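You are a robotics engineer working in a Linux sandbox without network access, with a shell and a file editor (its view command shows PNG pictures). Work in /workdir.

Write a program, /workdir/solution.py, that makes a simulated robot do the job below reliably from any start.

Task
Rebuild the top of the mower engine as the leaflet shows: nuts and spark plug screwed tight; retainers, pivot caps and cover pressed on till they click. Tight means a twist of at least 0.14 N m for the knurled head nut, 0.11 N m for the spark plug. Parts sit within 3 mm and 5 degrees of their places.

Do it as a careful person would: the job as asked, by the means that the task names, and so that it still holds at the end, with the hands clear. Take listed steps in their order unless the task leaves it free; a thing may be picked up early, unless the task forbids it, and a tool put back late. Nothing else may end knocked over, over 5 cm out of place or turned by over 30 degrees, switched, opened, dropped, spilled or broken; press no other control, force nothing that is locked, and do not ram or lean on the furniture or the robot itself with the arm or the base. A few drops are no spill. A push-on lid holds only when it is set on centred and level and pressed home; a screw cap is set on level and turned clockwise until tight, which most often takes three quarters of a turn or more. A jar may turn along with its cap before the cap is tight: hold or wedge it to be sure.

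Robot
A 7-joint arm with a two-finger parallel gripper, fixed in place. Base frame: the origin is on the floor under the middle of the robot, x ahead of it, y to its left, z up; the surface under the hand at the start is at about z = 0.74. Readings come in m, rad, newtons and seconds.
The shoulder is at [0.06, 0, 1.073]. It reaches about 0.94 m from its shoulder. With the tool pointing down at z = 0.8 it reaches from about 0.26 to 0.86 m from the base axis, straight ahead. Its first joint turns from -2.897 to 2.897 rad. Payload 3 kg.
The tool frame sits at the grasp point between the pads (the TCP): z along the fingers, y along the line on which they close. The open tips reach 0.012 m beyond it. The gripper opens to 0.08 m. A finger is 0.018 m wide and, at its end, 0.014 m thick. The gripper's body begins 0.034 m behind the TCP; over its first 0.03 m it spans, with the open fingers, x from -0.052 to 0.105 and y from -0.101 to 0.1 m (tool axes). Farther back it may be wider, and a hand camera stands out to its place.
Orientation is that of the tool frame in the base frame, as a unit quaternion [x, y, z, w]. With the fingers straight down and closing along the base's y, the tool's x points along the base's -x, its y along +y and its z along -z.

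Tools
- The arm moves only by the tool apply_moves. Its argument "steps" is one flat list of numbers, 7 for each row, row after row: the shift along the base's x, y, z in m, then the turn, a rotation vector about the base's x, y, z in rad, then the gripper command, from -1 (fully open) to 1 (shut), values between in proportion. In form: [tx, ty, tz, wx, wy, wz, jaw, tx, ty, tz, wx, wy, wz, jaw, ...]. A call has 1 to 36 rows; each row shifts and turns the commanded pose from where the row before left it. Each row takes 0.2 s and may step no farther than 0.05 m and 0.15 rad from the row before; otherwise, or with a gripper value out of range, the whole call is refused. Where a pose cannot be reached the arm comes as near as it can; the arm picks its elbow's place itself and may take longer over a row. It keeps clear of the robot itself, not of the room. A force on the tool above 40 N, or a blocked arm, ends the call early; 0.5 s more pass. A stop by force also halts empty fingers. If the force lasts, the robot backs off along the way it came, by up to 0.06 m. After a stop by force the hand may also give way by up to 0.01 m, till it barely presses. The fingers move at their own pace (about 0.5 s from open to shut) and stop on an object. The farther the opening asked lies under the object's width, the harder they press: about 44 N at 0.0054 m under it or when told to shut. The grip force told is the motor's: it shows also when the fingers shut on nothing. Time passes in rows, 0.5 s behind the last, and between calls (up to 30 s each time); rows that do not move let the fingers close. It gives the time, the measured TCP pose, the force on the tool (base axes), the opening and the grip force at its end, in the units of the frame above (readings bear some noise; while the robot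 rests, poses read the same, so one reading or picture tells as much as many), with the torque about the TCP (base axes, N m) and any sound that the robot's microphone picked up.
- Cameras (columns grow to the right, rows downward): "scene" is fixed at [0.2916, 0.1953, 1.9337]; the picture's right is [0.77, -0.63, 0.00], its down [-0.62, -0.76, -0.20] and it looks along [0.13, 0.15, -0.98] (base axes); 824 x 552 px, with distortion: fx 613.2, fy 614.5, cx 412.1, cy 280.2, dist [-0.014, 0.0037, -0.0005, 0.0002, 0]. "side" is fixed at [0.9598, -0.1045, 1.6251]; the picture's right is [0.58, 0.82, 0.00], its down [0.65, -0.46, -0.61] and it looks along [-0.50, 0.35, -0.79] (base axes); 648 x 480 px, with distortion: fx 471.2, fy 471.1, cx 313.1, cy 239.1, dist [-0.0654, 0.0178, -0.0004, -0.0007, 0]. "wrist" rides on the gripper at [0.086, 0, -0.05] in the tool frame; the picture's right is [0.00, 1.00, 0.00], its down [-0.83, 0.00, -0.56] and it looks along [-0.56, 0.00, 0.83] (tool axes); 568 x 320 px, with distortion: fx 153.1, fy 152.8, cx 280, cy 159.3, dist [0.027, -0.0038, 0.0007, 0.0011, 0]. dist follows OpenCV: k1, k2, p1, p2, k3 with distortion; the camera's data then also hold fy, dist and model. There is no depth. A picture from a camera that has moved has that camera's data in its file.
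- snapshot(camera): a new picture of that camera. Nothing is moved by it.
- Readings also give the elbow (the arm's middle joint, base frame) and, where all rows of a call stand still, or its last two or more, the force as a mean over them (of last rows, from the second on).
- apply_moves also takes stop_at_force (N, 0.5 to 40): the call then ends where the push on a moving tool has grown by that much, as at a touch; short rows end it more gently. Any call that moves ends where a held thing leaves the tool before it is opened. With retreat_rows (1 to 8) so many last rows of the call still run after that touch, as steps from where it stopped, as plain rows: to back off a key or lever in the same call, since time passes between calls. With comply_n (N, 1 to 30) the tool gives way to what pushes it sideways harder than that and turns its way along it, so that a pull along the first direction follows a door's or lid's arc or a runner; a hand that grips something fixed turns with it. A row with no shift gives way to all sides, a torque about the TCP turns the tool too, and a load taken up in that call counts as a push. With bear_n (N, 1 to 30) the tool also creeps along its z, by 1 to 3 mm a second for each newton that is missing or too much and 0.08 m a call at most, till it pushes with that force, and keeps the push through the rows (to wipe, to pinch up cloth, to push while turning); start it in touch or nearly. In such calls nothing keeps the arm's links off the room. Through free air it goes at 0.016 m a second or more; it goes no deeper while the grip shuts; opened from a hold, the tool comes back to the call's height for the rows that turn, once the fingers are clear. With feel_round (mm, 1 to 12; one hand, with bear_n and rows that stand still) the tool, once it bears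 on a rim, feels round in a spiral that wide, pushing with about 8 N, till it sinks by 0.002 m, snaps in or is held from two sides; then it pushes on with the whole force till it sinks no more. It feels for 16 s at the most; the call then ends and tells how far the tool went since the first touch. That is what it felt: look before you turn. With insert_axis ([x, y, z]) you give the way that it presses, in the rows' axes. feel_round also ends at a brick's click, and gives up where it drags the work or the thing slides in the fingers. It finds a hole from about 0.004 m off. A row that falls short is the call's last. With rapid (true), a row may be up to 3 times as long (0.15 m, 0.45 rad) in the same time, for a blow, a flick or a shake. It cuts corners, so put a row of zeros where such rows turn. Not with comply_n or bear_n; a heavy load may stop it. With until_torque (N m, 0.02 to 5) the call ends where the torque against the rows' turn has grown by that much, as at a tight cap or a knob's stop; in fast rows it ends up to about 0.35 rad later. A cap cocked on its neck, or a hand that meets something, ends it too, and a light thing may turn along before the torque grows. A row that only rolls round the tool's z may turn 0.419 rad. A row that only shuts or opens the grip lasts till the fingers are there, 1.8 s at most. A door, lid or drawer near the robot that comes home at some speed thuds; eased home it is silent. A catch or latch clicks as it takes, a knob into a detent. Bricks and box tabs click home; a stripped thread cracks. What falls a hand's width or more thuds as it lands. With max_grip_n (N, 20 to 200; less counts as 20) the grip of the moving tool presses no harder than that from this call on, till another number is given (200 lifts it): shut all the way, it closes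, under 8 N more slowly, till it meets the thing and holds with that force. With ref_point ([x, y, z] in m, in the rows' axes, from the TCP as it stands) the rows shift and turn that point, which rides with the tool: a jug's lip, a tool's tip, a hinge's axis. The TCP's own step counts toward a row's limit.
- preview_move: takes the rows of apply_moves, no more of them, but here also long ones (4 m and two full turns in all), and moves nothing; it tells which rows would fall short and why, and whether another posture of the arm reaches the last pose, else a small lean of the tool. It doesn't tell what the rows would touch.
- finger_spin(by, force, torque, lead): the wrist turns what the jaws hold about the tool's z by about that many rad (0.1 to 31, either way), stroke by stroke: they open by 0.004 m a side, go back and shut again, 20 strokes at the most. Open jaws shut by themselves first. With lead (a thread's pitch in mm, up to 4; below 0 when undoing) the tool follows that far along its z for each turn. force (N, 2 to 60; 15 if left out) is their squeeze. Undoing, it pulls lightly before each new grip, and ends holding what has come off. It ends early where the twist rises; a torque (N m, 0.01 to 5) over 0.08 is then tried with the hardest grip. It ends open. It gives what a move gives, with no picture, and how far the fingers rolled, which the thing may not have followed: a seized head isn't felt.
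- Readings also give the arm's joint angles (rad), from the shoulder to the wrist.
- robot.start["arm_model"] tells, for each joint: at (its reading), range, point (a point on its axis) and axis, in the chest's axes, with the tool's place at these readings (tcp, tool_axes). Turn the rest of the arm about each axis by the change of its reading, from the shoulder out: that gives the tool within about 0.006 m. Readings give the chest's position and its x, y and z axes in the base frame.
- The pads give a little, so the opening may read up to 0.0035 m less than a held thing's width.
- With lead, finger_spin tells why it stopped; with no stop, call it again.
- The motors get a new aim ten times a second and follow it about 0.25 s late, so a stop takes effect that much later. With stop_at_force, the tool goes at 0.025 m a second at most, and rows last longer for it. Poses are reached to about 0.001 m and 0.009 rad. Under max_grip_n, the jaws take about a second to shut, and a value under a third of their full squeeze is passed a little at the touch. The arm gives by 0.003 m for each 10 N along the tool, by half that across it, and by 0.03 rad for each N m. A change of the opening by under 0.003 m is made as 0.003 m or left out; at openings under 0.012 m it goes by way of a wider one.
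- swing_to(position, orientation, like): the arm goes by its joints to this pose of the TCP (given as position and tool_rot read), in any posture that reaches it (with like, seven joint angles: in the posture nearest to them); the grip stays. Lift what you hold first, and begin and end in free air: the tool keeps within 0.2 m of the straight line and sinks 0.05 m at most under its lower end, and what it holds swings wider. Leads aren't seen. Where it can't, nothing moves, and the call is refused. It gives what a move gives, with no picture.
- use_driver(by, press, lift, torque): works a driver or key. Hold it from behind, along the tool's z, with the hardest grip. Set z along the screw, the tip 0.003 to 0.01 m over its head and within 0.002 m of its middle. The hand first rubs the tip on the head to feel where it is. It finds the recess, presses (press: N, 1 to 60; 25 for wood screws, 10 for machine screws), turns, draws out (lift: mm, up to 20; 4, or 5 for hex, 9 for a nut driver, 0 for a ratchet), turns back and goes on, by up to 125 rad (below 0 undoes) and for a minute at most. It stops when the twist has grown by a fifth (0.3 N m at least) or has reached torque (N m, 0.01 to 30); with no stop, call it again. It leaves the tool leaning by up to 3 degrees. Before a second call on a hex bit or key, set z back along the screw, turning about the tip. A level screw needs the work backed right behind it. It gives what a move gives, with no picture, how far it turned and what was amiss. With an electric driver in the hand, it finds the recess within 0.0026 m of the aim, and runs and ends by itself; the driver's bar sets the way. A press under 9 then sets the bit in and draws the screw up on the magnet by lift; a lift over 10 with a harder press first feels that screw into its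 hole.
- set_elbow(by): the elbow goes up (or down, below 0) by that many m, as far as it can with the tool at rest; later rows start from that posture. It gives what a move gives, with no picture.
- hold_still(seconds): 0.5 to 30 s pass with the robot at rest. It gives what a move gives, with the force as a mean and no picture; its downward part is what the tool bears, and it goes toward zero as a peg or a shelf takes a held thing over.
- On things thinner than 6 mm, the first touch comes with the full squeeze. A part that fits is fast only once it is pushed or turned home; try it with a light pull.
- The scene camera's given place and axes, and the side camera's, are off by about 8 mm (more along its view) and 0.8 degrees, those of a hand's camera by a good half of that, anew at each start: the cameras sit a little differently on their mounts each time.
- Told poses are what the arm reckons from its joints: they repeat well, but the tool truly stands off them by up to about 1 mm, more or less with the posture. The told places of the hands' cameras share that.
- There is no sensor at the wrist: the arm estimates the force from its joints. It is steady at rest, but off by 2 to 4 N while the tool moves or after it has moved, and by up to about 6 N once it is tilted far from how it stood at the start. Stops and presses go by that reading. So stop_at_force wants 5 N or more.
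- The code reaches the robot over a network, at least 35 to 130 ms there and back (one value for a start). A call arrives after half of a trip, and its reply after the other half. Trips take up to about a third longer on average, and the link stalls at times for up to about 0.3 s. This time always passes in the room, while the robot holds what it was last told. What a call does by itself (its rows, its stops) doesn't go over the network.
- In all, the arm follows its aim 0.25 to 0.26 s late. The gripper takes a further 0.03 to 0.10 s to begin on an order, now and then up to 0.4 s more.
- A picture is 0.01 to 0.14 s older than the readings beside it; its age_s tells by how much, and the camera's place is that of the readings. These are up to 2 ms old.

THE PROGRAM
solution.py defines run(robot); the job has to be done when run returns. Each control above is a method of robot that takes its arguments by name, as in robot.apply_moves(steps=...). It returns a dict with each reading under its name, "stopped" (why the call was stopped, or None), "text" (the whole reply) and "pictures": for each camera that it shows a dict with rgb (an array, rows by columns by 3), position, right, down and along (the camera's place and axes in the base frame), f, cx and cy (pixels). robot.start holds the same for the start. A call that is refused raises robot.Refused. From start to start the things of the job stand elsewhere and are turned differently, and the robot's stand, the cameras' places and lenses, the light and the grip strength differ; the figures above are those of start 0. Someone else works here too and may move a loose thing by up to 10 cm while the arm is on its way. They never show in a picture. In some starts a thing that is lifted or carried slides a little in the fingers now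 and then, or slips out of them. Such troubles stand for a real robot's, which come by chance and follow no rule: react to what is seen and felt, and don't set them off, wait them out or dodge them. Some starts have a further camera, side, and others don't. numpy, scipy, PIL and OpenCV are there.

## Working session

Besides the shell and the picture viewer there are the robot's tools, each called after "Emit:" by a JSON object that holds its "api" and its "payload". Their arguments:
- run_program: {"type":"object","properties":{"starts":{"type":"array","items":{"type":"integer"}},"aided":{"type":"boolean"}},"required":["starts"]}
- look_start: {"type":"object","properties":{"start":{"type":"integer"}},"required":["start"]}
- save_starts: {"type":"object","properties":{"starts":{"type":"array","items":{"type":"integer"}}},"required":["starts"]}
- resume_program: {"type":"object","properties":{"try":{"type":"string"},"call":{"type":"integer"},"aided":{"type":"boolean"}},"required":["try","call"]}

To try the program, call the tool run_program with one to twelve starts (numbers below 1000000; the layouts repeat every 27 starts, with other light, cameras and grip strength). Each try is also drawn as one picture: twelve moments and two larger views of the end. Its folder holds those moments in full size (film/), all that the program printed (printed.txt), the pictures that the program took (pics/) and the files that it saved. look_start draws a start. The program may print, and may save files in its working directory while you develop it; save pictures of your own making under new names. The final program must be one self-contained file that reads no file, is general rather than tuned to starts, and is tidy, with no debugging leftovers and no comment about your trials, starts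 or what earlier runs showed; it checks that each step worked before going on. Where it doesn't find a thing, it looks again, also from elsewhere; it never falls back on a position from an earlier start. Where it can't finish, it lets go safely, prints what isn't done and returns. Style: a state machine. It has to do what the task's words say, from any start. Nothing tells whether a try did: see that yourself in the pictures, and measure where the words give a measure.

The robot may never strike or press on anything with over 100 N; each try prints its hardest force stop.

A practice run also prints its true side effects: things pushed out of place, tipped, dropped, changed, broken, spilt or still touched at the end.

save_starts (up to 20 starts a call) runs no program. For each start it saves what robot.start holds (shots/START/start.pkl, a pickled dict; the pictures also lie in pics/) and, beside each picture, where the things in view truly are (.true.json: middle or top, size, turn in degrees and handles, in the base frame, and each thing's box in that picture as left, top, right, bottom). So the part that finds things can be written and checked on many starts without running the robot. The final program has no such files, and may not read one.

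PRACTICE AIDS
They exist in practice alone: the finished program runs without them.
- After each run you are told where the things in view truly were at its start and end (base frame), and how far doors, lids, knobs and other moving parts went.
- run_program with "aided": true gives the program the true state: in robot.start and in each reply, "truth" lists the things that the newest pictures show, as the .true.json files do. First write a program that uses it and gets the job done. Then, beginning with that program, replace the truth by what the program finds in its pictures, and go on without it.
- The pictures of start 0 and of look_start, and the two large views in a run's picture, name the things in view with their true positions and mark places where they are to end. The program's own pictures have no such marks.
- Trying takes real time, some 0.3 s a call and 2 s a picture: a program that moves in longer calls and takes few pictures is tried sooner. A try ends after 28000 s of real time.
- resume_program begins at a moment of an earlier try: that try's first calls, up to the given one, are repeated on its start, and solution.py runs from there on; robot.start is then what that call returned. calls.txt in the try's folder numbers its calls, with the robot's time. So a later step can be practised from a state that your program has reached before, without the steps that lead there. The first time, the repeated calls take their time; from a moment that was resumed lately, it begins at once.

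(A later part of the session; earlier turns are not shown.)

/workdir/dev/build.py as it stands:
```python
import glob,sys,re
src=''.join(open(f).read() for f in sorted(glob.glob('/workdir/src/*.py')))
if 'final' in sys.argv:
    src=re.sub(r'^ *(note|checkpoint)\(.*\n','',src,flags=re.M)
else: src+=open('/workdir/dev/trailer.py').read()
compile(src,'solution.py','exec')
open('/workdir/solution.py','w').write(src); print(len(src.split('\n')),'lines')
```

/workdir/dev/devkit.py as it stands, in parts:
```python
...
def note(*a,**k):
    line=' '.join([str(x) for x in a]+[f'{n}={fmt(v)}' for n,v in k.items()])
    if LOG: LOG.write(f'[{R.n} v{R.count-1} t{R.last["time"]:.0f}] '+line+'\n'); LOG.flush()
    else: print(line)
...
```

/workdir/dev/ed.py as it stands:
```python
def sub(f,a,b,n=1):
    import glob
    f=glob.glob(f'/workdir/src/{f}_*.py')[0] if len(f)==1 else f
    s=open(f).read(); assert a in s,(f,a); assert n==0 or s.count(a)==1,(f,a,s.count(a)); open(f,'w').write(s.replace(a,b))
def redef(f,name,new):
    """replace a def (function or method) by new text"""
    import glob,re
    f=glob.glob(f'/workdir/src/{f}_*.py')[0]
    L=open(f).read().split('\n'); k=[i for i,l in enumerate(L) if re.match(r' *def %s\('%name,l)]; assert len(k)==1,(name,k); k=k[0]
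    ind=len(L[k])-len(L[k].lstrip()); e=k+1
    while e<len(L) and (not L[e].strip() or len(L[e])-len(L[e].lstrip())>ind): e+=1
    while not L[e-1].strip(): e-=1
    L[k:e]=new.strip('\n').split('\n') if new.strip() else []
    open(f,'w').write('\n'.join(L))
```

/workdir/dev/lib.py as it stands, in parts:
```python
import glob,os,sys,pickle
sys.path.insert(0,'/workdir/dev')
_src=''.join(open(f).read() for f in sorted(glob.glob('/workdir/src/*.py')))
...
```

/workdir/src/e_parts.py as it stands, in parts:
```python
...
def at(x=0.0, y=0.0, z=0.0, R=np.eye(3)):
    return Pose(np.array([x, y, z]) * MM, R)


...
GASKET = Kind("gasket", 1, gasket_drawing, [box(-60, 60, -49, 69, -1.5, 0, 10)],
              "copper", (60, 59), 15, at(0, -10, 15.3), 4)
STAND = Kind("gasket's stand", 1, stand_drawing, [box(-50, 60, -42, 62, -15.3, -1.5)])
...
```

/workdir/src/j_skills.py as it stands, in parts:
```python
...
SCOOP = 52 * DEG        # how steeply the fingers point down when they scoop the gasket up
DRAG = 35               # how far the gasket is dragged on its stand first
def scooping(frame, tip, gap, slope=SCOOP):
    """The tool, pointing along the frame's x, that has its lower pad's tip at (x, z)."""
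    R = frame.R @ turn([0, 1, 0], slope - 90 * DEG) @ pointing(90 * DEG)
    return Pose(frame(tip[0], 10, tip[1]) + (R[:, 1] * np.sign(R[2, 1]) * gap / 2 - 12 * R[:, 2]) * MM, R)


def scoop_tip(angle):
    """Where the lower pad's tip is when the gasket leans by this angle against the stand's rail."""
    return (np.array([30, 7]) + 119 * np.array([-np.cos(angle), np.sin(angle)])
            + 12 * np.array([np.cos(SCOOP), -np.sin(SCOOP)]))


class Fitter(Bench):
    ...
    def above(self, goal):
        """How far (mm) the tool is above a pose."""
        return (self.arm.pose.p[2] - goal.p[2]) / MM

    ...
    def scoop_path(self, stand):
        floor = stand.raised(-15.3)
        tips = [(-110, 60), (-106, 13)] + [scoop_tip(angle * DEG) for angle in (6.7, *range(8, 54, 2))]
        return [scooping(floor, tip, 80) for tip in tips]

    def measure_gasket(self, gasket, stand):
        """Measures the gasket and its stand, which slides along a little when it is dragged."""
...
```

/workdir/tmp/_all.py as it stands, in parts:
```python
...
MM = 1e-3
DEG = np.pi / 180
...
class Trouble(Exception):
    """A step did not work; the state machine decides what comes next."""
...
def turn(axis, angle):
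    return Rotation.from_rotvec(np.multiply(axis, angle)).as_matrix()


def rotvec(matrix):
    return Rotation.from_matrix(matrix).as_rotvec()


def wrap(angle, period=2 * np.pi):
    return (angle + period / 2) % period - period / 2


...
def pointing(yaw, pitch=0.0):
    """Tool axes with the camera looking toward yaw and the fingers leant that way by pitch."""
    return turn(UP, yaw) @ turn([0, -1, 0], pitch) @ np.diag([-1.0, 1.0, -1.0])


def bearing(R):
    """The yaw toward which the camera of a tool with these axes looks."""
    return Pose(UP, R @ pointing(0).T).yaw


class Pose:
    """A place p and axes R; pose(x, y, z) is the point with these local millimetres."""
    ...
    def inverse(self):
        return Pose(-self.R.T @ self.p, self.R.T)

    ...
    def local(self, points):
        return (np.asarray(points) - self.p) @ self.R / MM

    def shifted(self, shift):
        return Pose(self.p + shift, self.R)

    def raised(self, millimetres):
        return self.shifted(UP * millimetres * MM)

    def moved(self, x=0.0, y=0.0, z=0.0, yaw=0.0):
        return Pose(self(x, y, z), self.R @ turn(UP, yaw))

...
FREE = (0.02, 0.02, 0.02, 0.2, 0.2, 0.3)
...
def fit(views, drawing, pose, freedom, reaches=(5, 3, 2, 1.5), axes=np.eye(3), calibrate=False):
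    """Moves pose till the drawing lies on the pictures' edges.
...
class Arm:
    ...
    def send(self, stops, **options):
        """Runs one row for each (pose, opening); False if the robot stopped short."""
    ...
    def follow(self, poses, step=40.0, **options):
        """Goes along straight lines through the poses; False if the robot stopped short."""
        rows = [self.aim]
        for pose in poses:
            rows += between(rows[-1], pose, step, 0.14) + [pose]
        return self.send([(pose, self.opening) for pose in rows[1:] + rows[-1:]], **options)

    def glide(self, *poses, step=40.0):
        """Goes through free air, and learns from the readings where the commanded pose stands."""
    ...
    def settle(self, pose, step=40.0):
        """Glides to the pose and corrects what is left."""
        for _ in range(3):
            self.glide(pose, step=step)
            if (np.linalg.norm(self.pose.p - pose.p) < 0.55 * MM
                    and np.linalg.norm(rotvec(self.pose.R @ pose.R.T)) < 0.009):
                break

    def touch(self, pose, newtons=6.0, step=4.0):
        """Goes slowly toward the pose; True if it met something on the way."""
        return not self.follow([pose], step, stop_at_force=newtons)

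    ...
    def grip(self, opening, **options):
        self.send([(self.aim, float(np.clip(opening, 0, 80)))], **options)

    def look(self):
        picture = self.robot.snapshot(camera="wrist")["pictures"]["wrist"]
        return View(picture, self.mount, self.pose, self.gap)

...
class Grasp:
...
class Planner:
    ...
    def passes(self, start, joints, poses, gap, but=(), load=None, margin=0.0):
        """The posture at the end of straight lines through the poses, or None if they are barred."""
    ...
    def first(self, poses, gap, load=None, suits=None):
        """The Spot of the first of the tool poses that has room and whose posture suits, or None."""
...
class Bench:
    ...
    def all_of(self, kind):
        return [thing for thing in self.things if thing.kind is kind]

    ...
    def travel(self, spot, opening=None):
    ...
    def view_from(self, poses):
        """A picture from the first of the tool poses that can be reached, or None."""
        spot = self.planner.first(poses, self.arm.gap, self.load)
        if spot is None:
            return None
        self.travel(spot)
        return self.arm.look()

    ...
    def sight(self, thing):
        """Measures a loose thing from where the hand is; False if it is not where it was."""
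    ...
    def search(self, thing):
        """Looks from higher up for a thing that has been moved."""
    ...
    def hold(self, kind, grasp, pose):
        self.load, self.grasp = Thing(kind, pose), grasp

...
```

```bash
cd /workdir; cat src/j_*.py; cat dev/devkit.py
```

```text
# ------------------------------------------------------------------------------------------------
# Mounting the parts
# ------------------------------------------------------------------------------------------------

@dataclass(eq=False)
class Step:
    kind: Kind
    place: tuple        # of the part's origin, in the frame of the head or else of the deck
    turns: tuple        # yaws that it may have there; for round parts, the tool's bearings
    lift: float         # how far above its place it is lined up
    opening: float      # of the fingers when they let go
    sweep: float = 0.0  # degrees by which the tool turns it clockwise at one go

    @property
    def on_head(self):
        return self.kind not in (GASKET, HEAD, NUT)


HEAD_TOP = 35.5
STEPS = [Step(GASKET, (0, 0, 1.5), (0,), 54, 10), Step(HEAD, (0, 0, HEAD_TOP), (0,), 52, 76),
         Step(NUT, (-48, 33, HEAD_TOP), (224, 44), 34, 24, 110),
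         Step(NUT, (48, -33, HEAD_TOP), (245, 215, 275, 185), 34, 24, 220),
         Step(NUT, (48, 33, HEAD_TOP), (246, 66), 34, 24, 110),
         Step(NUT, (-48, -33, HEAD_TOP), (245, 215, 275, 185), 34, 24, 220),
         Step(PLUG, (0, PLUG_Y, -12), (140, 155, 125, 70, 85, 55, 110, 170, 40, 95), 36, 30, 35),
         *[Step(SPRING, (x, 0, 0), (90 - 45 * np.sign(x), 270 - 45 * np.sign(x)), 56, 24) for x in SIDES],
         *[Step(RETAINER, (x, 0, 20), (90 - 45 * np.sign(x), 270 - 45 * np.sign(x)), 36, 24) for x in SIDES],
         *[Step(ROD, (x, ROD_Y, 30.5 - ROD_LENGTH), (90, 270), 150, 12) for x in SIDES],
         *[Step(ROCKER, (x, POST_Y, 30.5), (0, 180), 30, 19) for x in SIDES],
         *[Step(CAP, (x, POST_Y, 34.2), (180, 0), 26, 20) for x in SIDES],
         Step(COVER, (0, 26.8, 0), (0, 180), 64, 80)]
SCOOP = 52 * DEG        # how steeply the fingers point down when they scoop the gasket up
DRAG = 35               # how far the gasket is dragged on its stand first


def scooping(frame, tip, gap, slope=SCOOP):
    """The tool, pointing along the frame's x, that has its lower pad's tip at (x, z)."""
    R = frame.R @ turn([0, 1, 0], slope - 90 * DEG) @ pointing(90 * DEG)
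    return Pose(frame(tip[0], 10, tip[1]) + (R[:, 1] * np.sign(R[2, 1]) * gap / 2 - 12 * R[:, 2]) * MM, R)


def scoop_tip(angle):
    """Where the lower pad's tip is when the gasket leans by this angle against the stand's rail."""
    return (np.array([30, 7]) + 119 * np.array([-np.cos(angle), np.sin(angle)])
            + 12 * np.array([np.cos(SCOOP), -np.sin(SCOOP)]))


class Fitter(Bench):
    """Knows how each kind of part is taken, mounted and checked."""

    def base(self, step):
        if not step.on_head:
            return self.deck
        heads = [thing.pose for thing in self.mounted if thing.kind is HEAD]
        return heads[0] if heads else self.deck.raised(HEAD_TOP)

    def tool_at(self, step, load, yaw):
        """The tool pose that has the load in its place."""
        place, held = self.base(step).moved(*step.place, yaw), load.pose.inverse()
        if step.kind.round or step.kind in (ROD, PLUG):
            place = place.moved(yaw=-bearing(held.R))
        return place @ held

    def plan_mount(self, step, load, gap):
        """(yaw, spot above the place) from which the load can be mounted, or None."""
        planner = self.planner
        near = () if step.kind is PLUG else self.mounted + self.all_of(BLOCK)
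        axis = self.base(step)(*step.place)
        tops = {self.tool_at(step, load, yaw * DEG).raised(step.lift): yaw * DEG for yaw in step.turns}

        def suits(top, joints):
            down = top.raised(-step.lift + 4 * (step.kind is PLUG))
            path = [down.spun(-share * step.sweep * DEG, axis) for share in np.linspace(0, 1, 5)]
            return planner.passes(top, joints, path, step.opening, near) is not None

        spot = planner.first(list(tops), gap, load, suits)
        return spot and (tops[spot.pose], spot)

    def usable(self, step):
        """A test of whether a grasp lets the hand mount the part."""
        return lambda grasp: self.plan_mount(step, Thing(step.kind, grasp.held.inverse()), grasp.width)

    def measure_head(self, view):
        head, = [thing for thing in self.mounted if thing.kind is HEAD]
        hiding = [thing for thing in self.mounted if thing.kind not in (HEAD, GASKET)]
        if self.load:
            hiding.append(Thing(self.load.kind, view.hand @ self.load.pose))
        found = fit([view.without(solids_of(hiding))], head_drawing, head.pose,
                    (0.002, 0.002, 0.0005, 0, 0, 0.03), (4, 3, 2, 1.5))
        note("head", match=found.match, seen=found.seen, at=self.deck.local(found.pose.p), yaw=(found.pose.yaw - self.deck.yaw) / DEG)
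        if found.match > 0.5 and found.seen > 0.3:
            head.pose = Pose(np.r_[found.pose.p[:2], head.pose.p[2]], found.pose.R)
        return found

    def measure_load(self, view):
        """Sees how the load sits between the fingers."""
        load = self.load
        pose = view.hand @ load.pose
        found = fit([view], load.kind.drawing, pose, (0.002, 0.0005, 0, 0, 0, 0), (4, 3, 2, 1.5), view.hand.R)
        note("load", load.kind.name, match=found.match, seen=found.seen, shift=view.hand.local(found.pose.p) - view.hand.local(pose.p))

    def line_up(self, step):
        """Brings the load above its place and measures both; returns the tool's pose at the place."""
        plan = self.plan_mount(step, self.load, self.arm.gap)
        if plan is None:
            raise Trouble(f"the {step.kind.name} cannot be brought to its place")
        yaw, spot = plan
        self.travel(spot)
        view = self.arm.look()
        if step.kind is not GASKET:
            self.measure_load(view)
        if step.on_head and step.kind is not COVER:
            self.measure_head(view)
        return self.tool_at(step, self.load, yaw)

    def above(self, goal):
        """How far (mm) the tool is above a pose."""
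        return (self.arm.pose.p[2] - goal.p[2]) / MM

    def lower(self, goal, start, newtons=6.0):
        """Lowers the load from start (mm above the goal) till it rests; returns how high that is."""
        self.arm.settle(goal.raised(start), 15)
        self.arm.touch(goal.raised(-4), newtons, 4)
        note("lower", above=self.above(goal), off=apart(self.arm.pose.p, goal.p), force=self.arm.force)
        return self.above(goal)

    def feel_in(self, goal, newtons, **options):
        """Feels round for the hole or the pin that the load has missed."""
        clicked = self.arm.press(newtons, feel_round=3, **options)
        note("feel", above=self.above(goal), off=goal.local(self.arm.pose.p), clicked=clicked)
        return clicked

    def is_fast(self):
        """Tries the load with a light pull."""
        arm = self.arm
        start = arm.aim
        before = arm.pose.p[2]
        arm.follow([start.raised(3)], 1)
        risen = (arm.pose.p[2] - before) / MM
        note("pull", risen=risen, force=arm.force)
        arm.follow([start], 1)
        return risen < 1.5

    def leave(self, step, pose=None):
        """Lets go of the mounted load and draws back."""
        thing = self.let_go(step.opening)
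        thing.pose = pose or Pose(self.base(step)(*step.place), thing.pose.level().R)
        self.mounted.append(thing)
        self.arm.glide(self.arm.pose.shifted(-self.arm.pose.R[:, 2] * 50 * MM), step=12)
        return thing

    # The gasket

    def scoop_path(self, stand):
        floor = stand.raised(-15.3)
        tips = [(-110, 60), (-106, 13)] + [scoop_tip(angle * DEG) for angle in (6.7, *range(8, 54, 2))]
        return [scooping(floor, tip, 80) for tip in tips]

    def measure_gasket(self, gasket, stand):
        """Measures the gasket and its stand, which slides along a little when it is dragged."""
        view = self.arm.look()
        for thing, freedom in ((gasket, FREE), (stand, FLAT)):
            poses = [thing.pose.level().moved(x, y) for x in np.arange(-45, 46, 1.5) for y in (-3, 0, 3)]
            rows = thing.kind.drawing(thing.pose.local(view.camera.p))
            found = fit([view], thing.kind.drawing, poses[np.argmax(contrast(view, poses, rows))], freedom)
            note("measure", thing.kind.name, match=found.match, seen=found.seen, at=thing.pose.local(found.pose.p), turn=rotvec(thing.pose.R.T @ found.pose.R) / DEG)
            if found.match < 0.5:
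                raise Trouble(f"the {thing.kind.name} is not where it was")
            thing.pose = found.pose
            view = view.without(gasket.solids)
            view.paint(view.open, gasket.pose.points(ring(0, 0, 0, 31.5)), 1.0)

    def take_gasket(self, gasket):
        """Drags the gasket till its far edge drops behind a rail, tips it up and pinches it."""
        arm, (stand,) = self.arm, self.all_of(STAND)
        if not self.view_from([Pose(gasket.pose(-8, 10, 90), pointing(gasket.pose.yaw + yaw * DEG)) for yaw in (90, 270)]):
            raise Trouble("the gasket is out of reach")
        if not self.sight(gasket):
            raise Trouble("the gasket is not where it was")
        stand.pose = gasket.pose
        finger = Pose(gasket.pose(16, 10, 12), arm.aim.R)
        arm.opening = arm.SHUT
        arm.settle(finger.raised(7))
        if not arm.touch(finger.raised(-4), 5, 2):
            raise Trouble("the fingers did not find the gasket")
        note("gasket touch", above=self.above(finger))
        arm.follow([arm.aim.shifted(-gasket.pose.R[:, 0] * 43 * MM)], 3, bear_n=6)
        arm.glide(arm.aim.raised(70))
        view = arm.look()
        found = fit([view], gasket_drawing, gasket.pose.moved(-DRAG, 0, -3), FREE, (8, 6, 4, 3, 2, 1.5))
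        note("dragged", match=found.match, at=stand.pose.local(found.pose.p), turn=rotvec(stand.pose.R.T @ found.pose.R) / DEG)
        gasket.pose = found.pose
        path = self.scoop_path(stand.pose)
        planner = self.planner
        spot = planner.first(path[:1], 80, suits=lambda pose, joints: planner.passes(pose, joints, path[1:], 80, (gasket, stand)) is not None)
        if spot is None:
            raise Trouble("there is no room to scoop the gasket up")
        self.travel(spot, 80)
        arm.settle(path[1], 10)
        if arm.touch(path[2], 7, 2) or not arm.send([(pose, 80.0) for pose in path[3:] + path[-1:]]):
            raise Trouble("the finger did not get under the gasket")
        floor = stand.pose.raised(-15.3)
        view = arm.look()
        found = max((fit([view], gasket_drawing, floor @ at(x, 0, 7, turn([0, 1, 0], lean * DEG)) @ at(-60, 0, 1.5),
                         FREE, (5, 4, 3, 2, 1.5, 1.5)) for x in (30, 33, 36, 39) for lean in (53, 51, 49)),
                    key=lambda found: found.match)
        seen = arm.pose.inverse() @ found.pose
        note("leaning", match=found.match, seen=found.seen, edge=seen(-60, 10) / MM, turn=rotvec(floor.R.T @ found.pose.R) / DEG, foot=floor.local(found.pose(60, 10)))
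        arm.send([(scooping(floor, scoop_tip(SCOOP), gap), gap) for gap in range(72, 0, -8)])
        arm.grip(arm.SHUT)
        note("pinch", gap=arm.gap)
        if arm.gap < 0.3:
            raise Trouble("the fingers did not close on the gasket")
        flat = scooping(at(), (0, 0), 0, 0).R.T
        slew = turn([0, 1, 0], rotvec(seen.R @ flat.T)[1])
        pose = Pose(seen(-60, 10) * [1, 0, 1], slew @ flat).moved(60, -10, 0.75)
        self.loose.remove(gasket)
        self.kept_free = []
        self.hold(GASKET, Grasp(pose.inverse(), pose.inverse(), 1.5, 10), pose)
        arm.glide(arm.aim.raised(40), step=10)

    def mount_gasket(self, step):
        arm = self.arm
        goal = self.line_up(step)
        for x, y in [(0, 0)] + [(radius * np.cos(a), radius * np.sin(a)) for radius, count in ((1.2, 6), (2.4, 10))
                                for a in np.arange(count) * 2 * np.pi / count]:
            there = goal.shifted(self.deck.R @ [x, y, 0] * MM)
            arm.settle(there.raised(48), 15)
            if not arm.touch(there.raised(18), 5, 2):
                break
            note("gasket stop", x=x, y=y, above=self.above(goal))
        else:
            raise Trouble("the gasket does not go over the studs")
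        thing = self.let_go(step.opening)
        thing.pose = self.deck.moved(*step.place)
        self.mounted.append(thing)
        arm.glide(arm.aim.shifted(-arm.aim.R[:, 2] * 40 * MM), step=5)

    # Parts that are only set in place

    def mount_head(self, step):
        goal = self.line_up(step)
        if self.lower(goal, 48, 9) > 3:
            self.feel_in(goal, 10)
            self.arm.touch(self.arm.aim.raised(-self.above(goal) - 4), 9)
        if self.above(goal) > 3:
            raise Trouble("the head does not go down over the studs")
        self.leave(step)

    def mount_spring(self, step):
        goal = self.line_up(step)
        if self.lower(goal, 34) > 12:
            raise Trouble("the spring does not go over the valve")
        self.leave(step)

    def mount_rod(self, step):
        goal = self.line_up(step)
        if self.lower(goal, ROD_LENGTH - 30.5 + 8) > 90:
            self.feel_in(goal, 6)
            self.arm.touch(self.arm.aim.raised(-self.above(goal) - 4), 6)
        if self.above(goal) > 55:
            raise Trouble("the push rod does not go into its hole")
        self.leave(step)

    def mount_rocker(self, step):
        goal = self.line_up(step)
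        if self.lower(goal, 20) > 2.5:
            self.feel_in(goal, 6)
        if self.above(goal) > 2.5:
            raise Trouble("the rocker does not go over its post")
        self.leave(step)

    # Parts that click home

    def mount_push_fit(self, step):
        arm, name = self.arm, step.kind.name
        goal = self.line_up(step)
        height = self.lower(goal, {RETAINER: 14, CAP: 17, COVER: 58}[step.kind], 7)
        clicked = arm.snapped
        if height > 3.5:
            clicked |= self.feel_in(goal, 24)
        if self.above(goal) > 3.5:
            raise Trouble(f"the {name} does not go on")
        clicked = clicked or arm.press(24) or arm.press(30)
        note("pressed", above=self.above(goal), clicked=clicked, force=arm.force)
        arm.follow([arm.aim.raised(arm.force[2] / 2.5)], 3)
        arm.aim = arm.pose
        if not clicked and not self.is_fast():
            raise Trouble(f"the {name} does not click home")
        self.leave(step)

    # Parts that are screwed

    def start_thread(self, step, goal):
        """Turns the load clockwise under a light push till its thread has caught."""
        arm, axis = self.arm, self.base(step)(*step.place)
        for _ in range(3):
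            start = arm.aim
            arm.follow([start.raised(-1).spun(-share * step.sweep * DEG, axis) for share in np.linspace(0, 1, 4)])
            arm.follow([arm.aim.raised(1)])
            if self.is_fast():
                return
            arm.follow([start.raised(2).spun(-share * step.sweep * DEG, axis) for share in np.linspace(1, 0, 4)])
            arm.touch(start.raised(-4), 5, 2)
        raise Trouble(f"the {step.kind.name}'s thread does not catch")

    def stroke(self, start, sweep, opening):
        """Takes a new hold and turns clockwise; returns the twist that the part bore at the end."""
        arm = self.arm
        end = start.spun(-sweep)
        arm.send(arm.rolls(end, sweep, opening) + [(start, arm.SHUT)] + arm.rolls(start, -sweep, arm.SHUT))
        gripping, gap = arm.twist, arm.gap
        if arm.stopped or gap < 8:
            raise Trouble("the fingers lost their hold while screwing")
        arm.grip(opening)
        return gripping - arm.twist

    def mount_nut(self, step):
        arm, sweep = self.arm, step.sweep * DEG
        goal = self.line_up(step)
        if abs(self.lower(goal, 13, 5) - 8.5) > 3:
            raise Trouble("the nut does not meet its stud")
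        self.start_thread(step, goal)
        nut = self.let_go(step.opening)
        nut.pose = self.deck.moved(*step.place)
        self.mounted.append(nut)
        start = Pose(np.r_[arm.pose.p[:2], nut.pose(z=24)[2]], pointing(bearing(goal.R)))
        arm.settle(start.spun(-sweep))
        twists = []
        while len(twists) < 2 or min(twists[-2:]) < 0.19:
            if len(twists) * sweep > 9 * 2 * np.pi:
                raise Trouble("the nut does not come tight")
            twists.append(self.stroke(start, sweep, step.opening))
        note("nut", twists=np.array(twists[-5:]), turns=len(twists) * step.sweep / 360)
        arm.glide(arm.aim.raised(50), step=12)

    def mount_plug(self, step):
        arm = self.arm
        goal = self.line_up(step)
        if self.lower(goal, 20, 5) > 8:
            self.feel_in(goal, 8, insert_axis=[0.0, 0.0, -1.0])
        if self.above(goal) > 8:
            raise Trouble("the spark plug does not go into its hole")
        self.start_thread(step, goal)
        plug = self.leave(step)
        self.tighten_plug(plug)

    def tighten_plug(self, plug):
        """Runs the plug down by its insulator and tightens it by its hexagon."""
        arm, planner, sweep = self.arm, self.planner, 200 * DEG
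        tops = [Pose(plug.pose(z=110), pointing(self.chain.azimuth(plug.pose.p) + yaw * DEG)) for yaw in (145, 125, 165)]
        spot = planner.first(tops, 30)
        if spot is None:
            raise Trouble("the spark plug cannot be reached from above")
        self.travel(spot, 22)
        self.measure_head(arm.look())
        plug.pose = self.base(STEPS[-1]).moved(0, PLUG_Y, -12)
        start = Pose(plug.pose(z=51), spot.pose.R)
        arm.settle(start.raised(40))
        if arm.touch(start, 8):
            raise Trouble("the fingers met something on their way to the spark plug")
        arm.send([(start, arm.SHUT)] + arm.rolls(start, -sweep, arm.SHUT))
        arm.grip(20)
        twists = [self.stroke(start, sweep, 20) for _ in range(7)]
        note("plug", twists=np.array(twists))
        arm.grip(29)
        start = start.raised(-13).spun(-sweep / 4)
        arm.settle(start.raised(13))
        if arm.touch(start, 8):
            raise Trouble("the fingers met something on their way to the spark plug's hexagon")
        for _ in range(6):
            free = arm.twist
            arm.grip(arm.SHUT)
            for k in range(1, 27):
                arm.follow([start.spun(-0.08 * k)])
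                note("hex", k=k, twist=arm.twist - free, gap=arm.gap)
                if arm.twist - free > 0.3:
                    gripping = arm.twist
                    arm.grip(29)
                    if gripping - arm.twist > 0.22:
                        arm.glide(arm.aim.raised(55), step=12)
                        return
                    free = arm.twist
                    arm.grip(arm.SHUT)
            arm.grip(29)
            arm.glide(start)
        raise Trouble("the spark plug does not come tight")

    def mount(self, step):
        skills = {GASKET: self.mount_gasket, HEAD: self.mount_head, NUT: self.mount_nut, PLUG: self.mount_plug,
                  SPRING: self.mount_spring, ROD: self.mount_rod, ROCKER: self.mount_rocker}
        skills.get(step.kind, self.mount_push_fit)(step)

    def inspect(self, step):
        """Looks whether the part that was mounted last sits in its place."""
        thing = self.mounted[-1]
        if step.kind in (GASKET, HEAD):
            view = self.view_from([self.arm.viewpoint(thing.pose(0, 10), self.deck.yaw + yaw * DEG, 0, 175) for yaw in (90, 60, 120)])
        else:
            view = self.arm.look()
        found = fit([view], step.kind.drawing, thing.pose, FLAT, (4, 3, 2, 1.5))
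        note("inspect", step.kind.name, match=found.match, seen=found.seen, at=thing.pose.local(found.pose.p), yaw=wrap(found.pose.yaw - thing.pose.yaw) / DEG, share=colour_share(view, thing))
        if step.kind is HEAD:
            self.measure_head(view)


import pickle,os,glob,io,time,traceback,numpy as np,enum,sys
G=None; R=None; LOG=None
def fmt(v):
    if isinstance(v,(bool,np.bool_)): return str(int(v))
    if isinstance(v,np.ndarray): return '('+','.join(fmt(x) for x in v.ravel())+')'
    if isinstance(v,(float,np.floating)): return ('%.2f'%v if abs(v)<2 else '%.1f'%v)
    return str(v)
def note(*a,**k):
    line=' '.join([str(x) for x in a]+[f'{n}={fmt(v)}' for n,v in k.items()])
    if LOG: LOG.write(f'[{R.n} v{R.count-1} t{R.last["time"]:.0f}] '+line+'\n'); LOG.flush()
    else: print(line)
def lookup(name): return G[name]
def member(cls,name): return G[cls][name]
def stepn(k): return G['STEPS'][k]
def robot(): return R
def kindn(name): return next(v for v in G.values() if isinstance(v,G['Kind']) and v.name==name)
def none(): return None
class P(pickle.Pickler):
    def reducer_override(s,o):
        if isinstance(o,type) and G.get(o.__name__) is o: return lookup,(o.__name__,)
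        if isinstance(o,enum.Enum): return member,(type(o).__name__,o.name)
        if isinstance(o,G['Kind']): return kindn,(o.name,)
        if isinstance(o,G['Step']): return stepn,(G['STEPS'].index(o),)
        if isinstance(o,Rec): return robot,()
        if isinstance(o,G['View']): return none,()
        if isinstance(o,G['Sheet']):
            import copy; d={k:v for k,v in o.__dict__.items() if k in('middle','step','size')}
            return sheet,(d,)
        if isinstance(o,G['Table']): return table,({k:(np.float16(v) if k=='inland' else v) for k,v in o.__dict__.items()},)
        return NotImplemented
def sheet(d):
    s=object.__new__(G['Sheet']); s.__dict__.update(d); s.points=s.point(*np.indices((s.size,s.size))); return s
def table(d):
    s=object.__new__(G['Table']); s.__dict__.update(d); s.inland=np.float64(s.inland); return s
def key(r): return '%.1f_%.4f_%.4f'%(r['time'],r['position'][0],r['position'][2])
def checkpoint(job):
    if R is None: return
    os.makedirs('ck',exist_ok=True)
    with open('ck/%04d_%s.pkl'%(R.n,job.state.name),'wb') as f: P(f).dump(job)
    note('==',job.state.name,job.steps[0].kind.name if job.steps else '',cpu=time.process_time()-R.cpu0,wall=time.time()-R.t0)
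class Rec:
    def __init__(s,robot):
        s.r=robot; s.start=robot.start; s.Refused=robot.Refused; s.last={k:v for k,v in robot.start.items() if k!='pictures'}; s.n=0
        s.f=open('views.pkl','wb'); s.count=0; s.c=open('trace.txt','w'); s.t0=time.time(); s.cpu0=time.process_time(); s.job=None
    def __getattr__(s,name):
        f=getattr(s.r,name)
        def call(**kw):
            out=f(**kw); s.n+=1
            if name=='snapshot':
                j=s.job; fr=sys._getframe(); tag=[]
                while fr: tag.append(fr.f_code.co_name); fr=fr.f_back
                ctx=j and dict(mount=j.arm.mount,deck=j.deck and (j.deck.p,j.deck.R),load=j.load and (j.load.kind.name,j.load.pose.p,j.load.pose.R),step=len(j.steps),
                    things=[(t.kind.name,t.pose.p,t.pose.R,t in j.mounted) for t in j.things])
                pickle.dump((' '.join(tag[2:6]),dict(s.last,truth=out.get('truth'),call=s.n,ctx=ctx),dict(out['pictures'][kw['camera']])),s.f); s.f.flush(); s.count+=1
            else:
                s.last={k:v for k,v in out.items() if k not in('pictures','truth')}
                x={k:v for k,v in s.last.items() if k not in KNOWN and v is not None}
                s.c.write(f"{s.n} {name} n{len(kw.get('steps',[]))//7} {({k:v for k,v in kw.items() if k not in('steps','position','orientation','like')}) or ''} t{out['time']} p{out['position']} F{out['ft_force']} T{out['wrist_torque']} g{out['finger_gap']} {out['grip_force']} q{out['joint angles']} {x or ''}\n"); s.c.flush()
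                odd={k:v for k,v in x.items() if not(k.startswith('stopped') and ('as much as' in str(v) or 'as much as' in k))}
                odd.pop('the tool went since the first touch',None)
                if odd: note('!!',str(odd)[:260])
            return out
        return call
KNOWN=('text','time','position','tool_rot','ft_force','wrist_torque','finger_gap','grip_force','joint angles','elbow','chest position','chest axes','mean force','stops so far',"joints allow a turn about the tool's z of")
def run(robot):
    global R,LOG
    R=Rec(robot); LOG=open('notes.txt','w')
    if robot.start['time']>0:
        path=open('/workdir/tmp/resume.txt').read().strip()
        job=pickle.load(open(path,'rb')); R.n=int(os.path.basename(path)[:4]); job.arm.robot=R
        if abs(np.array(robot.start['position'])-job.arm.pose.p).max()>.002: print('RESUME MISMATCH',robot.start['position'],job.arm.pose.p); return
    else: job=G['Job'](R)
    R.job=job
    if os.path.exists('/workdir/tmp/hook.py'): G['job']=job; exec(open('/workdir/tmp/hook.py').read(),G)
    job.run()
```

```bash
cd /workdir; mv tmp/hook.py tmp/hook_drag.py; cat > tmp/m.py <<'EOF'
import sys; sys.path.insert(0,'/workdir/dev')
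from ed import *
redef('j','take_gasket','''
    def drag_gasket(self, gasket, stand):
        """Strokes the gasket along its stand till its far edge is clear of the far rail."""
        arm = self.arm
        for _ in range(7):
            if not self.view_from([Pose(stand.pose(-15, 10, 85), pointing(stand.pose.yaw + yaw * DEG))
                                   for yaw in (90, 270)]):
                raise Trouble("the gasket is out of reach")
            if stand.pose is not gasket.pose:
                self.measure_gasket(gasket, stand)
            else:
                seen = self.sight(gasket)
                if not seen:
                    self.search(gasket)
                stand.pose = gasket.pose
                if not seen:
                    continue
            x, y, _ = stand.pose.local(gasket.pose.p)
            note("offset", x=x, y=y, yaw=wrap(gasket.pose.yaw - stand.pose.yaw) / DEG)
            if abs(x + DRAG) < 3:
                return
            end = Pose(stand.pose(-28, y + 10, 12), pointing(bearing(arm.aim.R)))
            stroke = stand.pose.R[:, 0] * np.clip(1.6 * (x + DRAG), -20, 50) * MM
            arm.opening = arm.SHUT
            arm.settle(end.shifted(stroke).raised(7))
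            if not arm.touch(end.shifted(stroke).raised(-4), 5, 2):
                raise Trouble("the fingers did not find the gasket")
            note("gasket touch", above=self.above(end))
            start = arm.aim.raised(-0.8)
            arm.follow([start, start.shifted(-stroke)], 3)
            gasket.pose = gasket.pose.shifted(-stroke / 1.6)
            arm.glide(arm.aim.raised(15))
        raise Trouble("the gasket does not slide on its stand")

    def take_gasket(self, gasket):
        """Tips the gasket up against a rail of its stand with one finger and pinches it."""
        arm, (stand,) = self.arm, self.all_of(STAND)
        self.drag_gasket(gasket, stand)
        middle = stand.pose.moved(0, stand.pose.local(gasket.pose.p)[1])
        path, floor, planner = self.scoop_path(middle), middle.raised(-15.3), self.planner
        spot = planner.first(path[:1], 80, suits=lambda pose, joints: planner.passes(
            pose, joints, path[1:], 80, (gasket, stand)) is not None)
        if spot is None:
            raise Trouble("there is no room to scoop the gasket up")
        self.travel(spot, 80)
        arm.settle(path[1], 10)
        if arm.touch(path[2], 7, 2) or not arm.send([(pose, 80.0) for pose in path[3:] + path[-1:]]):
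            raise Trouble("the finger did not get under the gasket")
        view = arm.look()
        found = max((fit([view], gasket_drawing, floor @ at(x, 0, 7, turn([0, 1, 0], lean * DEG)) @ at(-60, 0, 1.5),
                         FREE, (5, 4, 3, 2, 1.5, 1.5)) for x in (30, 33, 36, 39) for lean in (53, 51, 49)),
                    key=lambda found: found.match)
        seen = arm.pose.inverse() @ found.pose
        note("leaning", match=found.match, seen=found.seen, edge=seen(-60, 10) / MM, turn=rotvec(floor.R.T @ found.pose.R) / DEG, foot=floor.local(found.pose(60, 10)))
        if found.match < 0.5:
            arm.send([(pose, 80.0) for pose in path[:0:-1]])
            raise Trouble("the gasket did not tip up")
        arm.send([(scooping(floor, scoop_tip(SCOOP), gap), gap) for gap in range(72, 0, -8)])
        arm.grip(arm.SHUT)
        note("pinch", gap=arm.gap)
        if arm.gap < 0.3:
            raise Trouble("the fingers did not close on the gasket")
        flat = scooping(at(), (0, 0), 0, 0).R.T
        slew = turn([0, 1, 0], rotvec(seen.R @ flat.T)[1])
        pose = Pose(seen(-60, 10) * [1, 0, 1], slew @ flat).moved(60, -10, 0.75)
        self.loose.remove(gasket)
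        self.kept_free = []
        self.hold(GASKET, Grasp(pose.inverse(), pose.inverse(), 1.5, 10), pose)
        arm.glide(arm.aim.raised(40), step=10)
''')
sub('j','DRAG = 35               # how far','DRAG = 34.5             # how far')
EOF
python tmp/m.py; python dev/build.py; cat tmp/resume.txt; cat dev/lib.py
```

```text
2021 lines
/workdir/runs/041_start3/ck/0058_FETCH.pkl
import glob,os,sys,pickle
sys.path.insert(0,'/workdir/dev')
_src=''.join(open(f).read() for f in sorted(glob.glob('/workdir/src/*.py')))
open('/workdir/tmp/_all.py','w').write(_src)
exec(compile(_src,'/workdir/tmp/_all.py','exec'))
from u import load,truth,grid
def handof(r): return Pose(r['position'],Rotation.from_quat(r['tool_rot']).as_matrix())
def u8(a): return np.clip(a,0,255).astype(np.uint8)
def label(im,t,xy=(4,16),c=(255,255,0),s=.55): cv2.putText(im,str(t),tuple(int(v) for v in xy),0,s,c,1,cv2.LINE_AA); return im
from rec import views as rawviews
def getviews(run,tag=None,mount=None):
    return [View(p,mount,handof(r),r['finger_gap']*1000) for t,r,p in rawviews(run) if tag is None or t==tag]
def overlay(v,drawing,pose,half=90,size=400,c=(0,0,0)):
    cw=pose(*c); eye=v.camera.p; d=np.linalg.norm(cw-eye); az=(cw-eye)/d; ax=unit(v.camera.R[:,0]-az*(az@v.camera.R[:,0])); ay=np.cross(az,ax)
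    a=(np.arange(size)-(size-1)/2)*2*half*MM/size; U,W=np.meshgrid(a,a)
    im=u8(cv2.remap(v.rgb,v.pixels(cw+U[...,None]*ax+W[...,None]*ay).astype(np.float32),None,cv2.INTER_CUBIC))
    if drawing:
        X=pose.points(drawing(pose.local(eye))[:,:3])-eye
        for q in np.stack([X@ax,X@ay],1)/(X@az)[:,None]*d*size/2/(half*MM)+(size-1)/2: cv2.circle(im,tuple(int(t*16) for t in q),14,(0,255,0),-1,cv2.LINE_AA,4)
    return im
SURVEY={}
for _d in sorted(glob.glob('/workdir/runs/03[789]_*')+glob.glob('/workdir/runs/040_*')):
    _s=int(_d.split('start')[1])
    if _s not in (30,40,41): SURVEY[_s%27]=os.path.basename(_d)
def alltruth(L):
    T={}
    for s in (L,L+27):
        if os.path.exists(f'/workdir/shots/{s}'):
            for t in truth(s): T[(t['name'],tuple(np.round(t['centre'],2)))]=t
    return list(T.values())
def calib(L):
    p,R,m=pickle.load(open('/workdir/tmp/cal.pkl','rb'))[L]; return Pose(p,R),m
def survey(L,tags=('survey','over')):
    deck,m=calib(L); return deck,[v for t in tags for v in getviews(SURVEY[L],t,m)]
def plane(deck,x0,x1,y0,y1,z,step):
    X,Y=np.meshgrid(np.arange(x0,x1,step),np.arange(y1,y0,-step)); return deck.points(np.stack([X,Y,X*0+z],-1))
def things(L):
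    K={k.name:k for k in (BLOCK,LEAFLET,HOLDER)+LOOSE}
    return [Thing(K[n],Pose(p,R)) for n,p,R in pickle.load(open(f'/workdir/tmp/things{L}.pkl','rb'))]
import devkit
devkit.G=globals(); note=devkit.note; checkpoint=lambda job:None
KINDS={k.name:k for k in list(globals().values()) if isinstance(k,Kind)}
def rundir(run): return sorted(glob.glob(f'/workdir/runs/{run}*'))[-1]
def loadjob(run,call):
    f=sorted(glob.glob(rundir(run)+'/ck/%04d_*'%call))[0]; return pickle.load(open(f,'rb'))
def shots(run):
    out=[]
    for t,r,p in rawviews(run):
        c=r['ctx']; v=View(p,c and c['mount'],handof(r),r['finger_gap']*1000); v.tag=t; v.call=r['call']; v.truth=r['truth']
        if c:
            v.deck=c['deck'] and Pose(*c['deck']); v.load=c['load'] and Thing(KINDS[c['load'][0]],Pose(*c['load'][1:])); v.step=STEPS[-c['step']] if c['step'] else None
            v.things=[Thing(KINDS[n],Pose(a,b)) for n,a,b,m in c['things']]; v.mounted=[t for t,e in zip(v.things,c['things']) if e[3]]
        out.append(v)
    return out
def full(v,drawing=None,pose=None,k=2.5):
    im=cv2.resize(u8(v.rgb),None,fx=k,fy=k,interpolation=cv2.INTER_CUBIC)
    if drawing:
        for q in v.pixels(pose.points(drawing(pose.local(v.camera.p))[:,:3])): cv2.circle(im,tuple(int(t*16) for t in (q+.5)*k-.5),20,(0,255,0),-1,cv2.LINE_AA,4)
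    return im
```

Emit:
{"api": "resume_program", "payload": {"try": "041_start3", "call": 58}}

```text
start 3: the simulator could not run this start; take another
```

```bash
cd /workdir; ls runs | tail -5; ls tmp/hook* ; ls -la runs/041_start3 | head -20; tail -3 solution.py; df -h /workdir | tail -1
```

```text
040_start53
041_start3
042_start3
043_start3
044_start3
tmp/hook_drag.py
total 11940
drwxr-xr-x  5 agent agent     4096 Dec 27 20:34 .
drwxr-xr-x 70 agent agent     4096 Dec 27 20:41 ..
-rw-r--r--  1 agent agent     1638 Jan  1  1970 calls.txt
drwxr-xr-x  2 agent agent     4096 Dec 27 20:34 ck
drwxr-xr-x  2 agent agent     4096 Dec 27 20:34 film
-rw-r--r--  1 agent agent  1625072 Jan  1  1970 film.png
-rw-r--r--  1 agent agent      846 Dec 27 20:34 notes.txt
drwxr-xr-x  2 agent agent     4096 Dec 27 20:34 pics
-rw-r--r--  1 agent agent      209 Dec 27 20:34 printed.txt
-rw-r--r--  1 agent agent    93469 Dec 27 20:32 solution.py
-rw-r--r--  1 agent agent     9394 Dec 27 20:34 trace.txt
-rw-r--r--  1 agent agent 10457307 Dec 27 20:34 views.pkl
import devkit as _dk
_dk.G = globals()
note, checkpoint, run = _dk.note, _dk.checkpoint, _dk.run
/dev/vda        252G  2.6G   79G   4% /
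```

```bash
cd /workdir; ls -la runs/044_start3 runs/044_start3/*/ | head -60; cat runs/044_start3/notes.txt; tail -5 runs/044_start3/trace.txt; cat runs/044_start3/printed.txt; ps aux --sort=-%cpu | head -8
```

```text
runs/044_start3:
total 8772
drwxr-xr-x  5 agent agent    4096 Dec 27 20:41 .
drwxr-xr-x 70 agent agent    4096 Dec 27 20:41 ..
drwxr-xr-x  2 agent agent   12288 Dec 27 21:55 .link
drwxr-xr-x  2 agent agent    4096 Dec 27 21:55 ck
-rw-r--r--  1 agent agent    2585 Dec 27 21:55 notes.txt
drwxr-xr-x  2 agent agent    4096 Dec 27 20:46 pics
-rw-r--r--  1 agent agent     185 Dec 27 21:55 printed.txt
-rw-r--r--  1 agent agent   96329 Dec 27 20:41 solution.py
-rw-r--r--  1 agent agent   20863 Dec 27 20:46 trace.txt
-rw-r--r--  1 agent agent 8815642 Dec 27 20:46 views.pkl

runs/044_start3/ck/:
total 3900
drwxr-xr-x 2 agent agent   4096 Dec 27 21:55 .
drwxr-xr-x 5 agent agent   4096 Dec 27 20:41 ..
-rw-r--r-- 1 agent agent 332821 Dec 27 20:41 0058_FETCH.pkl
-rw-r--r-- 1 agent agent 330999 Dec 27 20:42 0085_MOUNT.pkl
-rw-r--r-- 1 agent agent 330586 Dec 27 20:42 0094_CHECK.pkl
-rw-r--r-- 1 agent agent 330578 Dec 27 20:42 0096_FETCH.pkl
-rw-r--r-- 1 agent agent 331009 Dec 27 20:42 0107_MOUNT.pkl
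-rw-r--r-- 1 agent agent 330576 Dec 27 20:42 0115_CHECK.pkl
-rw-r--r-- 1 agent agent 330562 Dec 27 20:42 0117_FETCH.pkl
-rw-r--r-- 1 agent agent 330990 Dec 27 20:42 0127_MOUNT.pkl
-rw-r--r-- 1 agent agent 330566 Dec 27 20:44 0187_CHECK.pkl
-rw-r--r-- 1 agent agent 330555 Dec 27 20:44 0188_FETCH.pkl
-rw-r--r-- 1 agent agent 330984 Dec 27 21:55 0198_FINISH.pkl
-rw-r--r-- 1 agent agent 330985 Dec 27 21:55 0198_RECOVER.pkl

runs/044_start3/pics/:
total 3672
drwxr-xr-x 2 agent agent   4096 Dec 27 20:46 .
drwxr-xr-x 5 agent agent   4096 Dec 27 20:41 ..
-rw-r--r-- 1 agent agent    275 Jan  1  1970 079_wrist.json
-rw-r--r-- 1 agent agent 213454 Jan  1  1970 079_wrist.png
-rw-r--r-- 1 agent agent    275 Jan  1  1970 080_wrist.json
-rw-r--r-- 1 agent agent 214223 Jan  1  1970 080_wrist.png
-rw-r--r-- 1 agent agent    273 Jan  1  1970 088_wrist.json
-rw-r--r-- 1 agent agent 214711 Jan  1  1970 088_wrist.png
-rw-r--r-- 1 agent agent    273 Jan  1  1970 089_wrist.json
-rw-r--r-- 1 agent agent 214051 Jan  1  1970 089_wrist.png
-rw-r--r-- 1 agent agent    275 Jan  1  1970 096_wrist.json
-rw-r--r-- 1 agent agent 215979 Jan  1  1970 096_wrist.png
-rw-r--r-- 1 agent agent    275 Jan  1  1970 097_wrist.json
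-rw-r--r-- 1 agent agent 215682 Jan  1  1970 097_wrist.png
-rw-r--r-- 1 agent agent    275 Jan  1  1970 103_wrist.json
-rw-r--r-- 1 agent agent 252058 Jan  1  1970 103_wrist.png
-rw-r--r-- 1 agent agent    274 Jan  1  1970 112_wrist.json
-rw-r--r-- 1 agent agent 265285 Jan  1  1970 112_wrist.png
-rw-r--r-- 1 agent agent    276 Jan  1  1970 120_wrist.json
-rw-r--r-- 1 agent agent 243330 Jan  1  1970 120_wrist.png
-rw-r--r-- 1 agent agent    276 Jan  1  1970 125_wrist.json
-rw-r--r-- 1 agent agent 206537 Jan  1  1970 125_wrist.png
-rw-r--r-- 1 agent agent    273 Jan  1  1970 138_wrist.json
-rw-r--r-- 1 agent agent 232697 Jan  1  1970 138_wrist.png
-rw-r--r-- 1 agent agent    273 Jan  1  1970 144_wrist.json
-rw-r--r-- 1 agent agent 237594 Jan  1  1970 144_wrist.png
-rw-r--r-- 1 agent agent    273 Jan  1  1970 149_wrist.json
-rw-r--r-- 1 agent agent 221579 Jan  1  1970 149_wrist.png
[58 v-1 t107] == FETCH gasket cpu=0.01 wall=0.01
[63 v1 t115] sight gasket match=0.88 seen=0.98 share=0.74 moved=0.58
[63 v1 t115] offset x=0.00 y=0.00 yaw=0.00
[65 v1 t118] gasket touch above=1.06
[70 v3 t125] measure gasket match=0.91 seen=1.00 at=(7.3,2.1,0.72) turn=(0.14,0.36,-1.02)
[70 v3 t125] measure gasket's stand match=1.00 seen=0.23 at=(-0.40,-1.12,0.00) turn=(0.00,0.00,-0.27)
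[70 v3 t125] offset x=-23.6 y=3.1 yaw=-0.75
[72 v3 t129] gasket touch above=1.16
[77 v5 t134] measure gasket match=0.95 seen=1.00 at=(-0.59,1.26,0.27) turn=(-0.21,-0.31,0.24)
[77 v5 t134] measure gasket's stand match=0.79 seen=0.54 at=(-0.20,-0.39,0.00) turn=(0.00,0.00,0.10)
[77 v5 t134] offset x=-34.9 y=4.8 yaw=-0.61
[82 v6 t147] leaning match=0.87 seen=0.97 edge=(-0.21,38.3,3.9) turn=(-0.47,50.6,0.24) foot=(36.0,9.6,6.8)
[84 v6 t150] pinch gap=0.80
[85 v6 t152] == MOUNT gasket cpu=0.62 wall=22.1
[94 v7 t170] == CHECK gasket cpu=0.71 wall=31.3
[96 v8 t173] inspect gasket match=0.61 seen=1.00 at=(-0.69,0.48,0.00) yaw=0.05 share=0.67
[96 v8 t173] == FETCH head cpu=0.82 wall=33.0
[100 v9 t182] sight head match=0.71 seen=1.00 share=0.69 moved=0.95
[106 v9 t190] grip head gap=60.0 force=43.1 miss=(0.00,-0.00,-0.16) cost=0.00
[107 v9 t192] == MOUNT head cpu=1.06 wall=40.2
[111 v10 t200] load head match=0.66 seen=0.72 shift=(1.01,0.17,0.00)
[113 v10 t205] lower above=-0.10 off=0.90 force=(0.32,0.41,3.0)
[115 v10 t208] == CHECK head cpu=1.16 wall=50.6
[117 v11 t210] inspect head match=0.60 seen=1.00 at=(-1.03,0.11,0.00) yaw=0.52 share=0.70
[117 v11 t210] head match=0.60 seen=1.00 at=(-1.00,0.11,35.5) yaw=0.43
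[117 v11 t210] == FETCH nut cpu=1.27 wall=51.7
[121 v12 t216] sight nut match=0.52 seen=1.00 share=0.91 moved=2.5
[126 v12 t223] grip nut gap=16.0 force=43.2 miss=(-0.33,0.00,-0.26) cost=0.00
[127 v12 t225] == MOUNT nut cpu=1.47 wall=58.4
[131 v13 t232] load nut match=0.73 seen=0.42 shift=(-1.13,0.18,0.00)
[133 v13 t235] lower above=7.0 off=0.08 force=(0.60,1.90,1.90)
[136 v13 t242] pull risen=0.10 force=(6.3,7.9,-5.1)
[186 v13 t368] nut twists=(0.06,0.07,-0.08,0.33,0.21) turns=7.0
[187 v13 t370] == CHECK nut cpu=1.69 wall=189.4
[188 v14 t370] inspect nut match=0.68 seen=1.00 at=(0.09,0.51,0.00) yaw=6.6 share=0.83
[188 v14 t370] == FETCH nut cpu=1.78 wall=190.2
[188 v14 t370] relocate nut at=(205.9,-116.5,-160.0)
[192 v15 t408] sight nut match=0.81 seen=1.00 share=0.92 moved=2.1
[197 v15 t414] grip nut gap=17.2 force=43.0 miss=(0.47,-0.00,-0.16) cost=0.00
[198 v15 t416] == RECOVER nut cpu=4178.5 wall=4409.7
[198 v15 t416] == FINISH nut cpu=4178.5 wall=4409.7
194 apply_moves n3  t410.1 p[0.5118, 0.2233, 0.7867] F[-0.3, 0.6, 0.1] T[-0.12, 0.04, -0.09] g0.0276 0.1 q[0.459, 0.429, 0.0, 2.36, 0.014, 0.354, 0.45] 
195 apply_moves n8 {'stop_at_force': 8} t412.3 p[0.5116, 0.2229, 0.7572] F[0.1, 1.3, 1.7] T[-0.15, 0.09, -0.05] g0.0276 0.1 q[0.466, 0.511, -0.005, 2.339, 0.007, 0.295, 0.452] 
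196 apply_moves n3  t413.5 p[0.5116, 0.2229, 0.7572] F[0.0, 1.2, 1.7] T[-0.14, 0.08, -0.05] g0.0276 0.2 q[0.466, 0.511, -0.005, 2.339, 0.007, 0.295, 0.452] 
197 apply_moves n1  t414.4 p[0.5116, 0.2229, 0.7571] F[0.3, 1.3, 1.6] T[-0.15, 0.11, -0.03] g0.0172 43.0 q[0.466, 0.511, -0.005, 2.339, 0.007, 0.295, 0.452] 
198 apply_moves n6  t416.2 p[0.5118, 0.2231, 0.8069] F[-0.8, 1.2, -0.4] T[-0.06, 0.11, -0.12] g0.0172 42.7 q[0.466, 0.375, -0.007, 2.372, 0.005, 0.396, 0.454] 
Trouble: there is no room to put the nut down.
Not done: nut, nut, nut, spark plug, spring, spring, retainer, retainer, push rod, push rod, rocker, rocker, pivot cap, pivot cap, cover.
USER       PID %CPU %MEM    VSZ   RSS TTY      STAT START   TIME COMMAND
root         1  0.2  0.3  65388 13344 ?        S<Ll 17:24   0:43 /process_api --firecracker-init --addr 0.0.0.0:2024 --max-ws-buffer-size 32768 --block-local-connections --log-vsock-port 5002 --control-vsock-port 5001 --listen-vsock-port 2024 --tcp-readiness-only --auth-required
root      4758  0.0  0.0      0     0 ?        I    19:46   0:00 [kworker/1:2-virtio_vsock]
root        15  0.0  0.0      0     0 ?        I    17:24   0:01 [rcu_preempt]
root        43  0.0  0.0      0     0 ?        SN   17:24   0:01 [khugepaged]
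root      4922  0.0  0.0      0     0 ?        I    19:51   0:00 [kworker/0:2-cgroup_pidlist_destroy]
```

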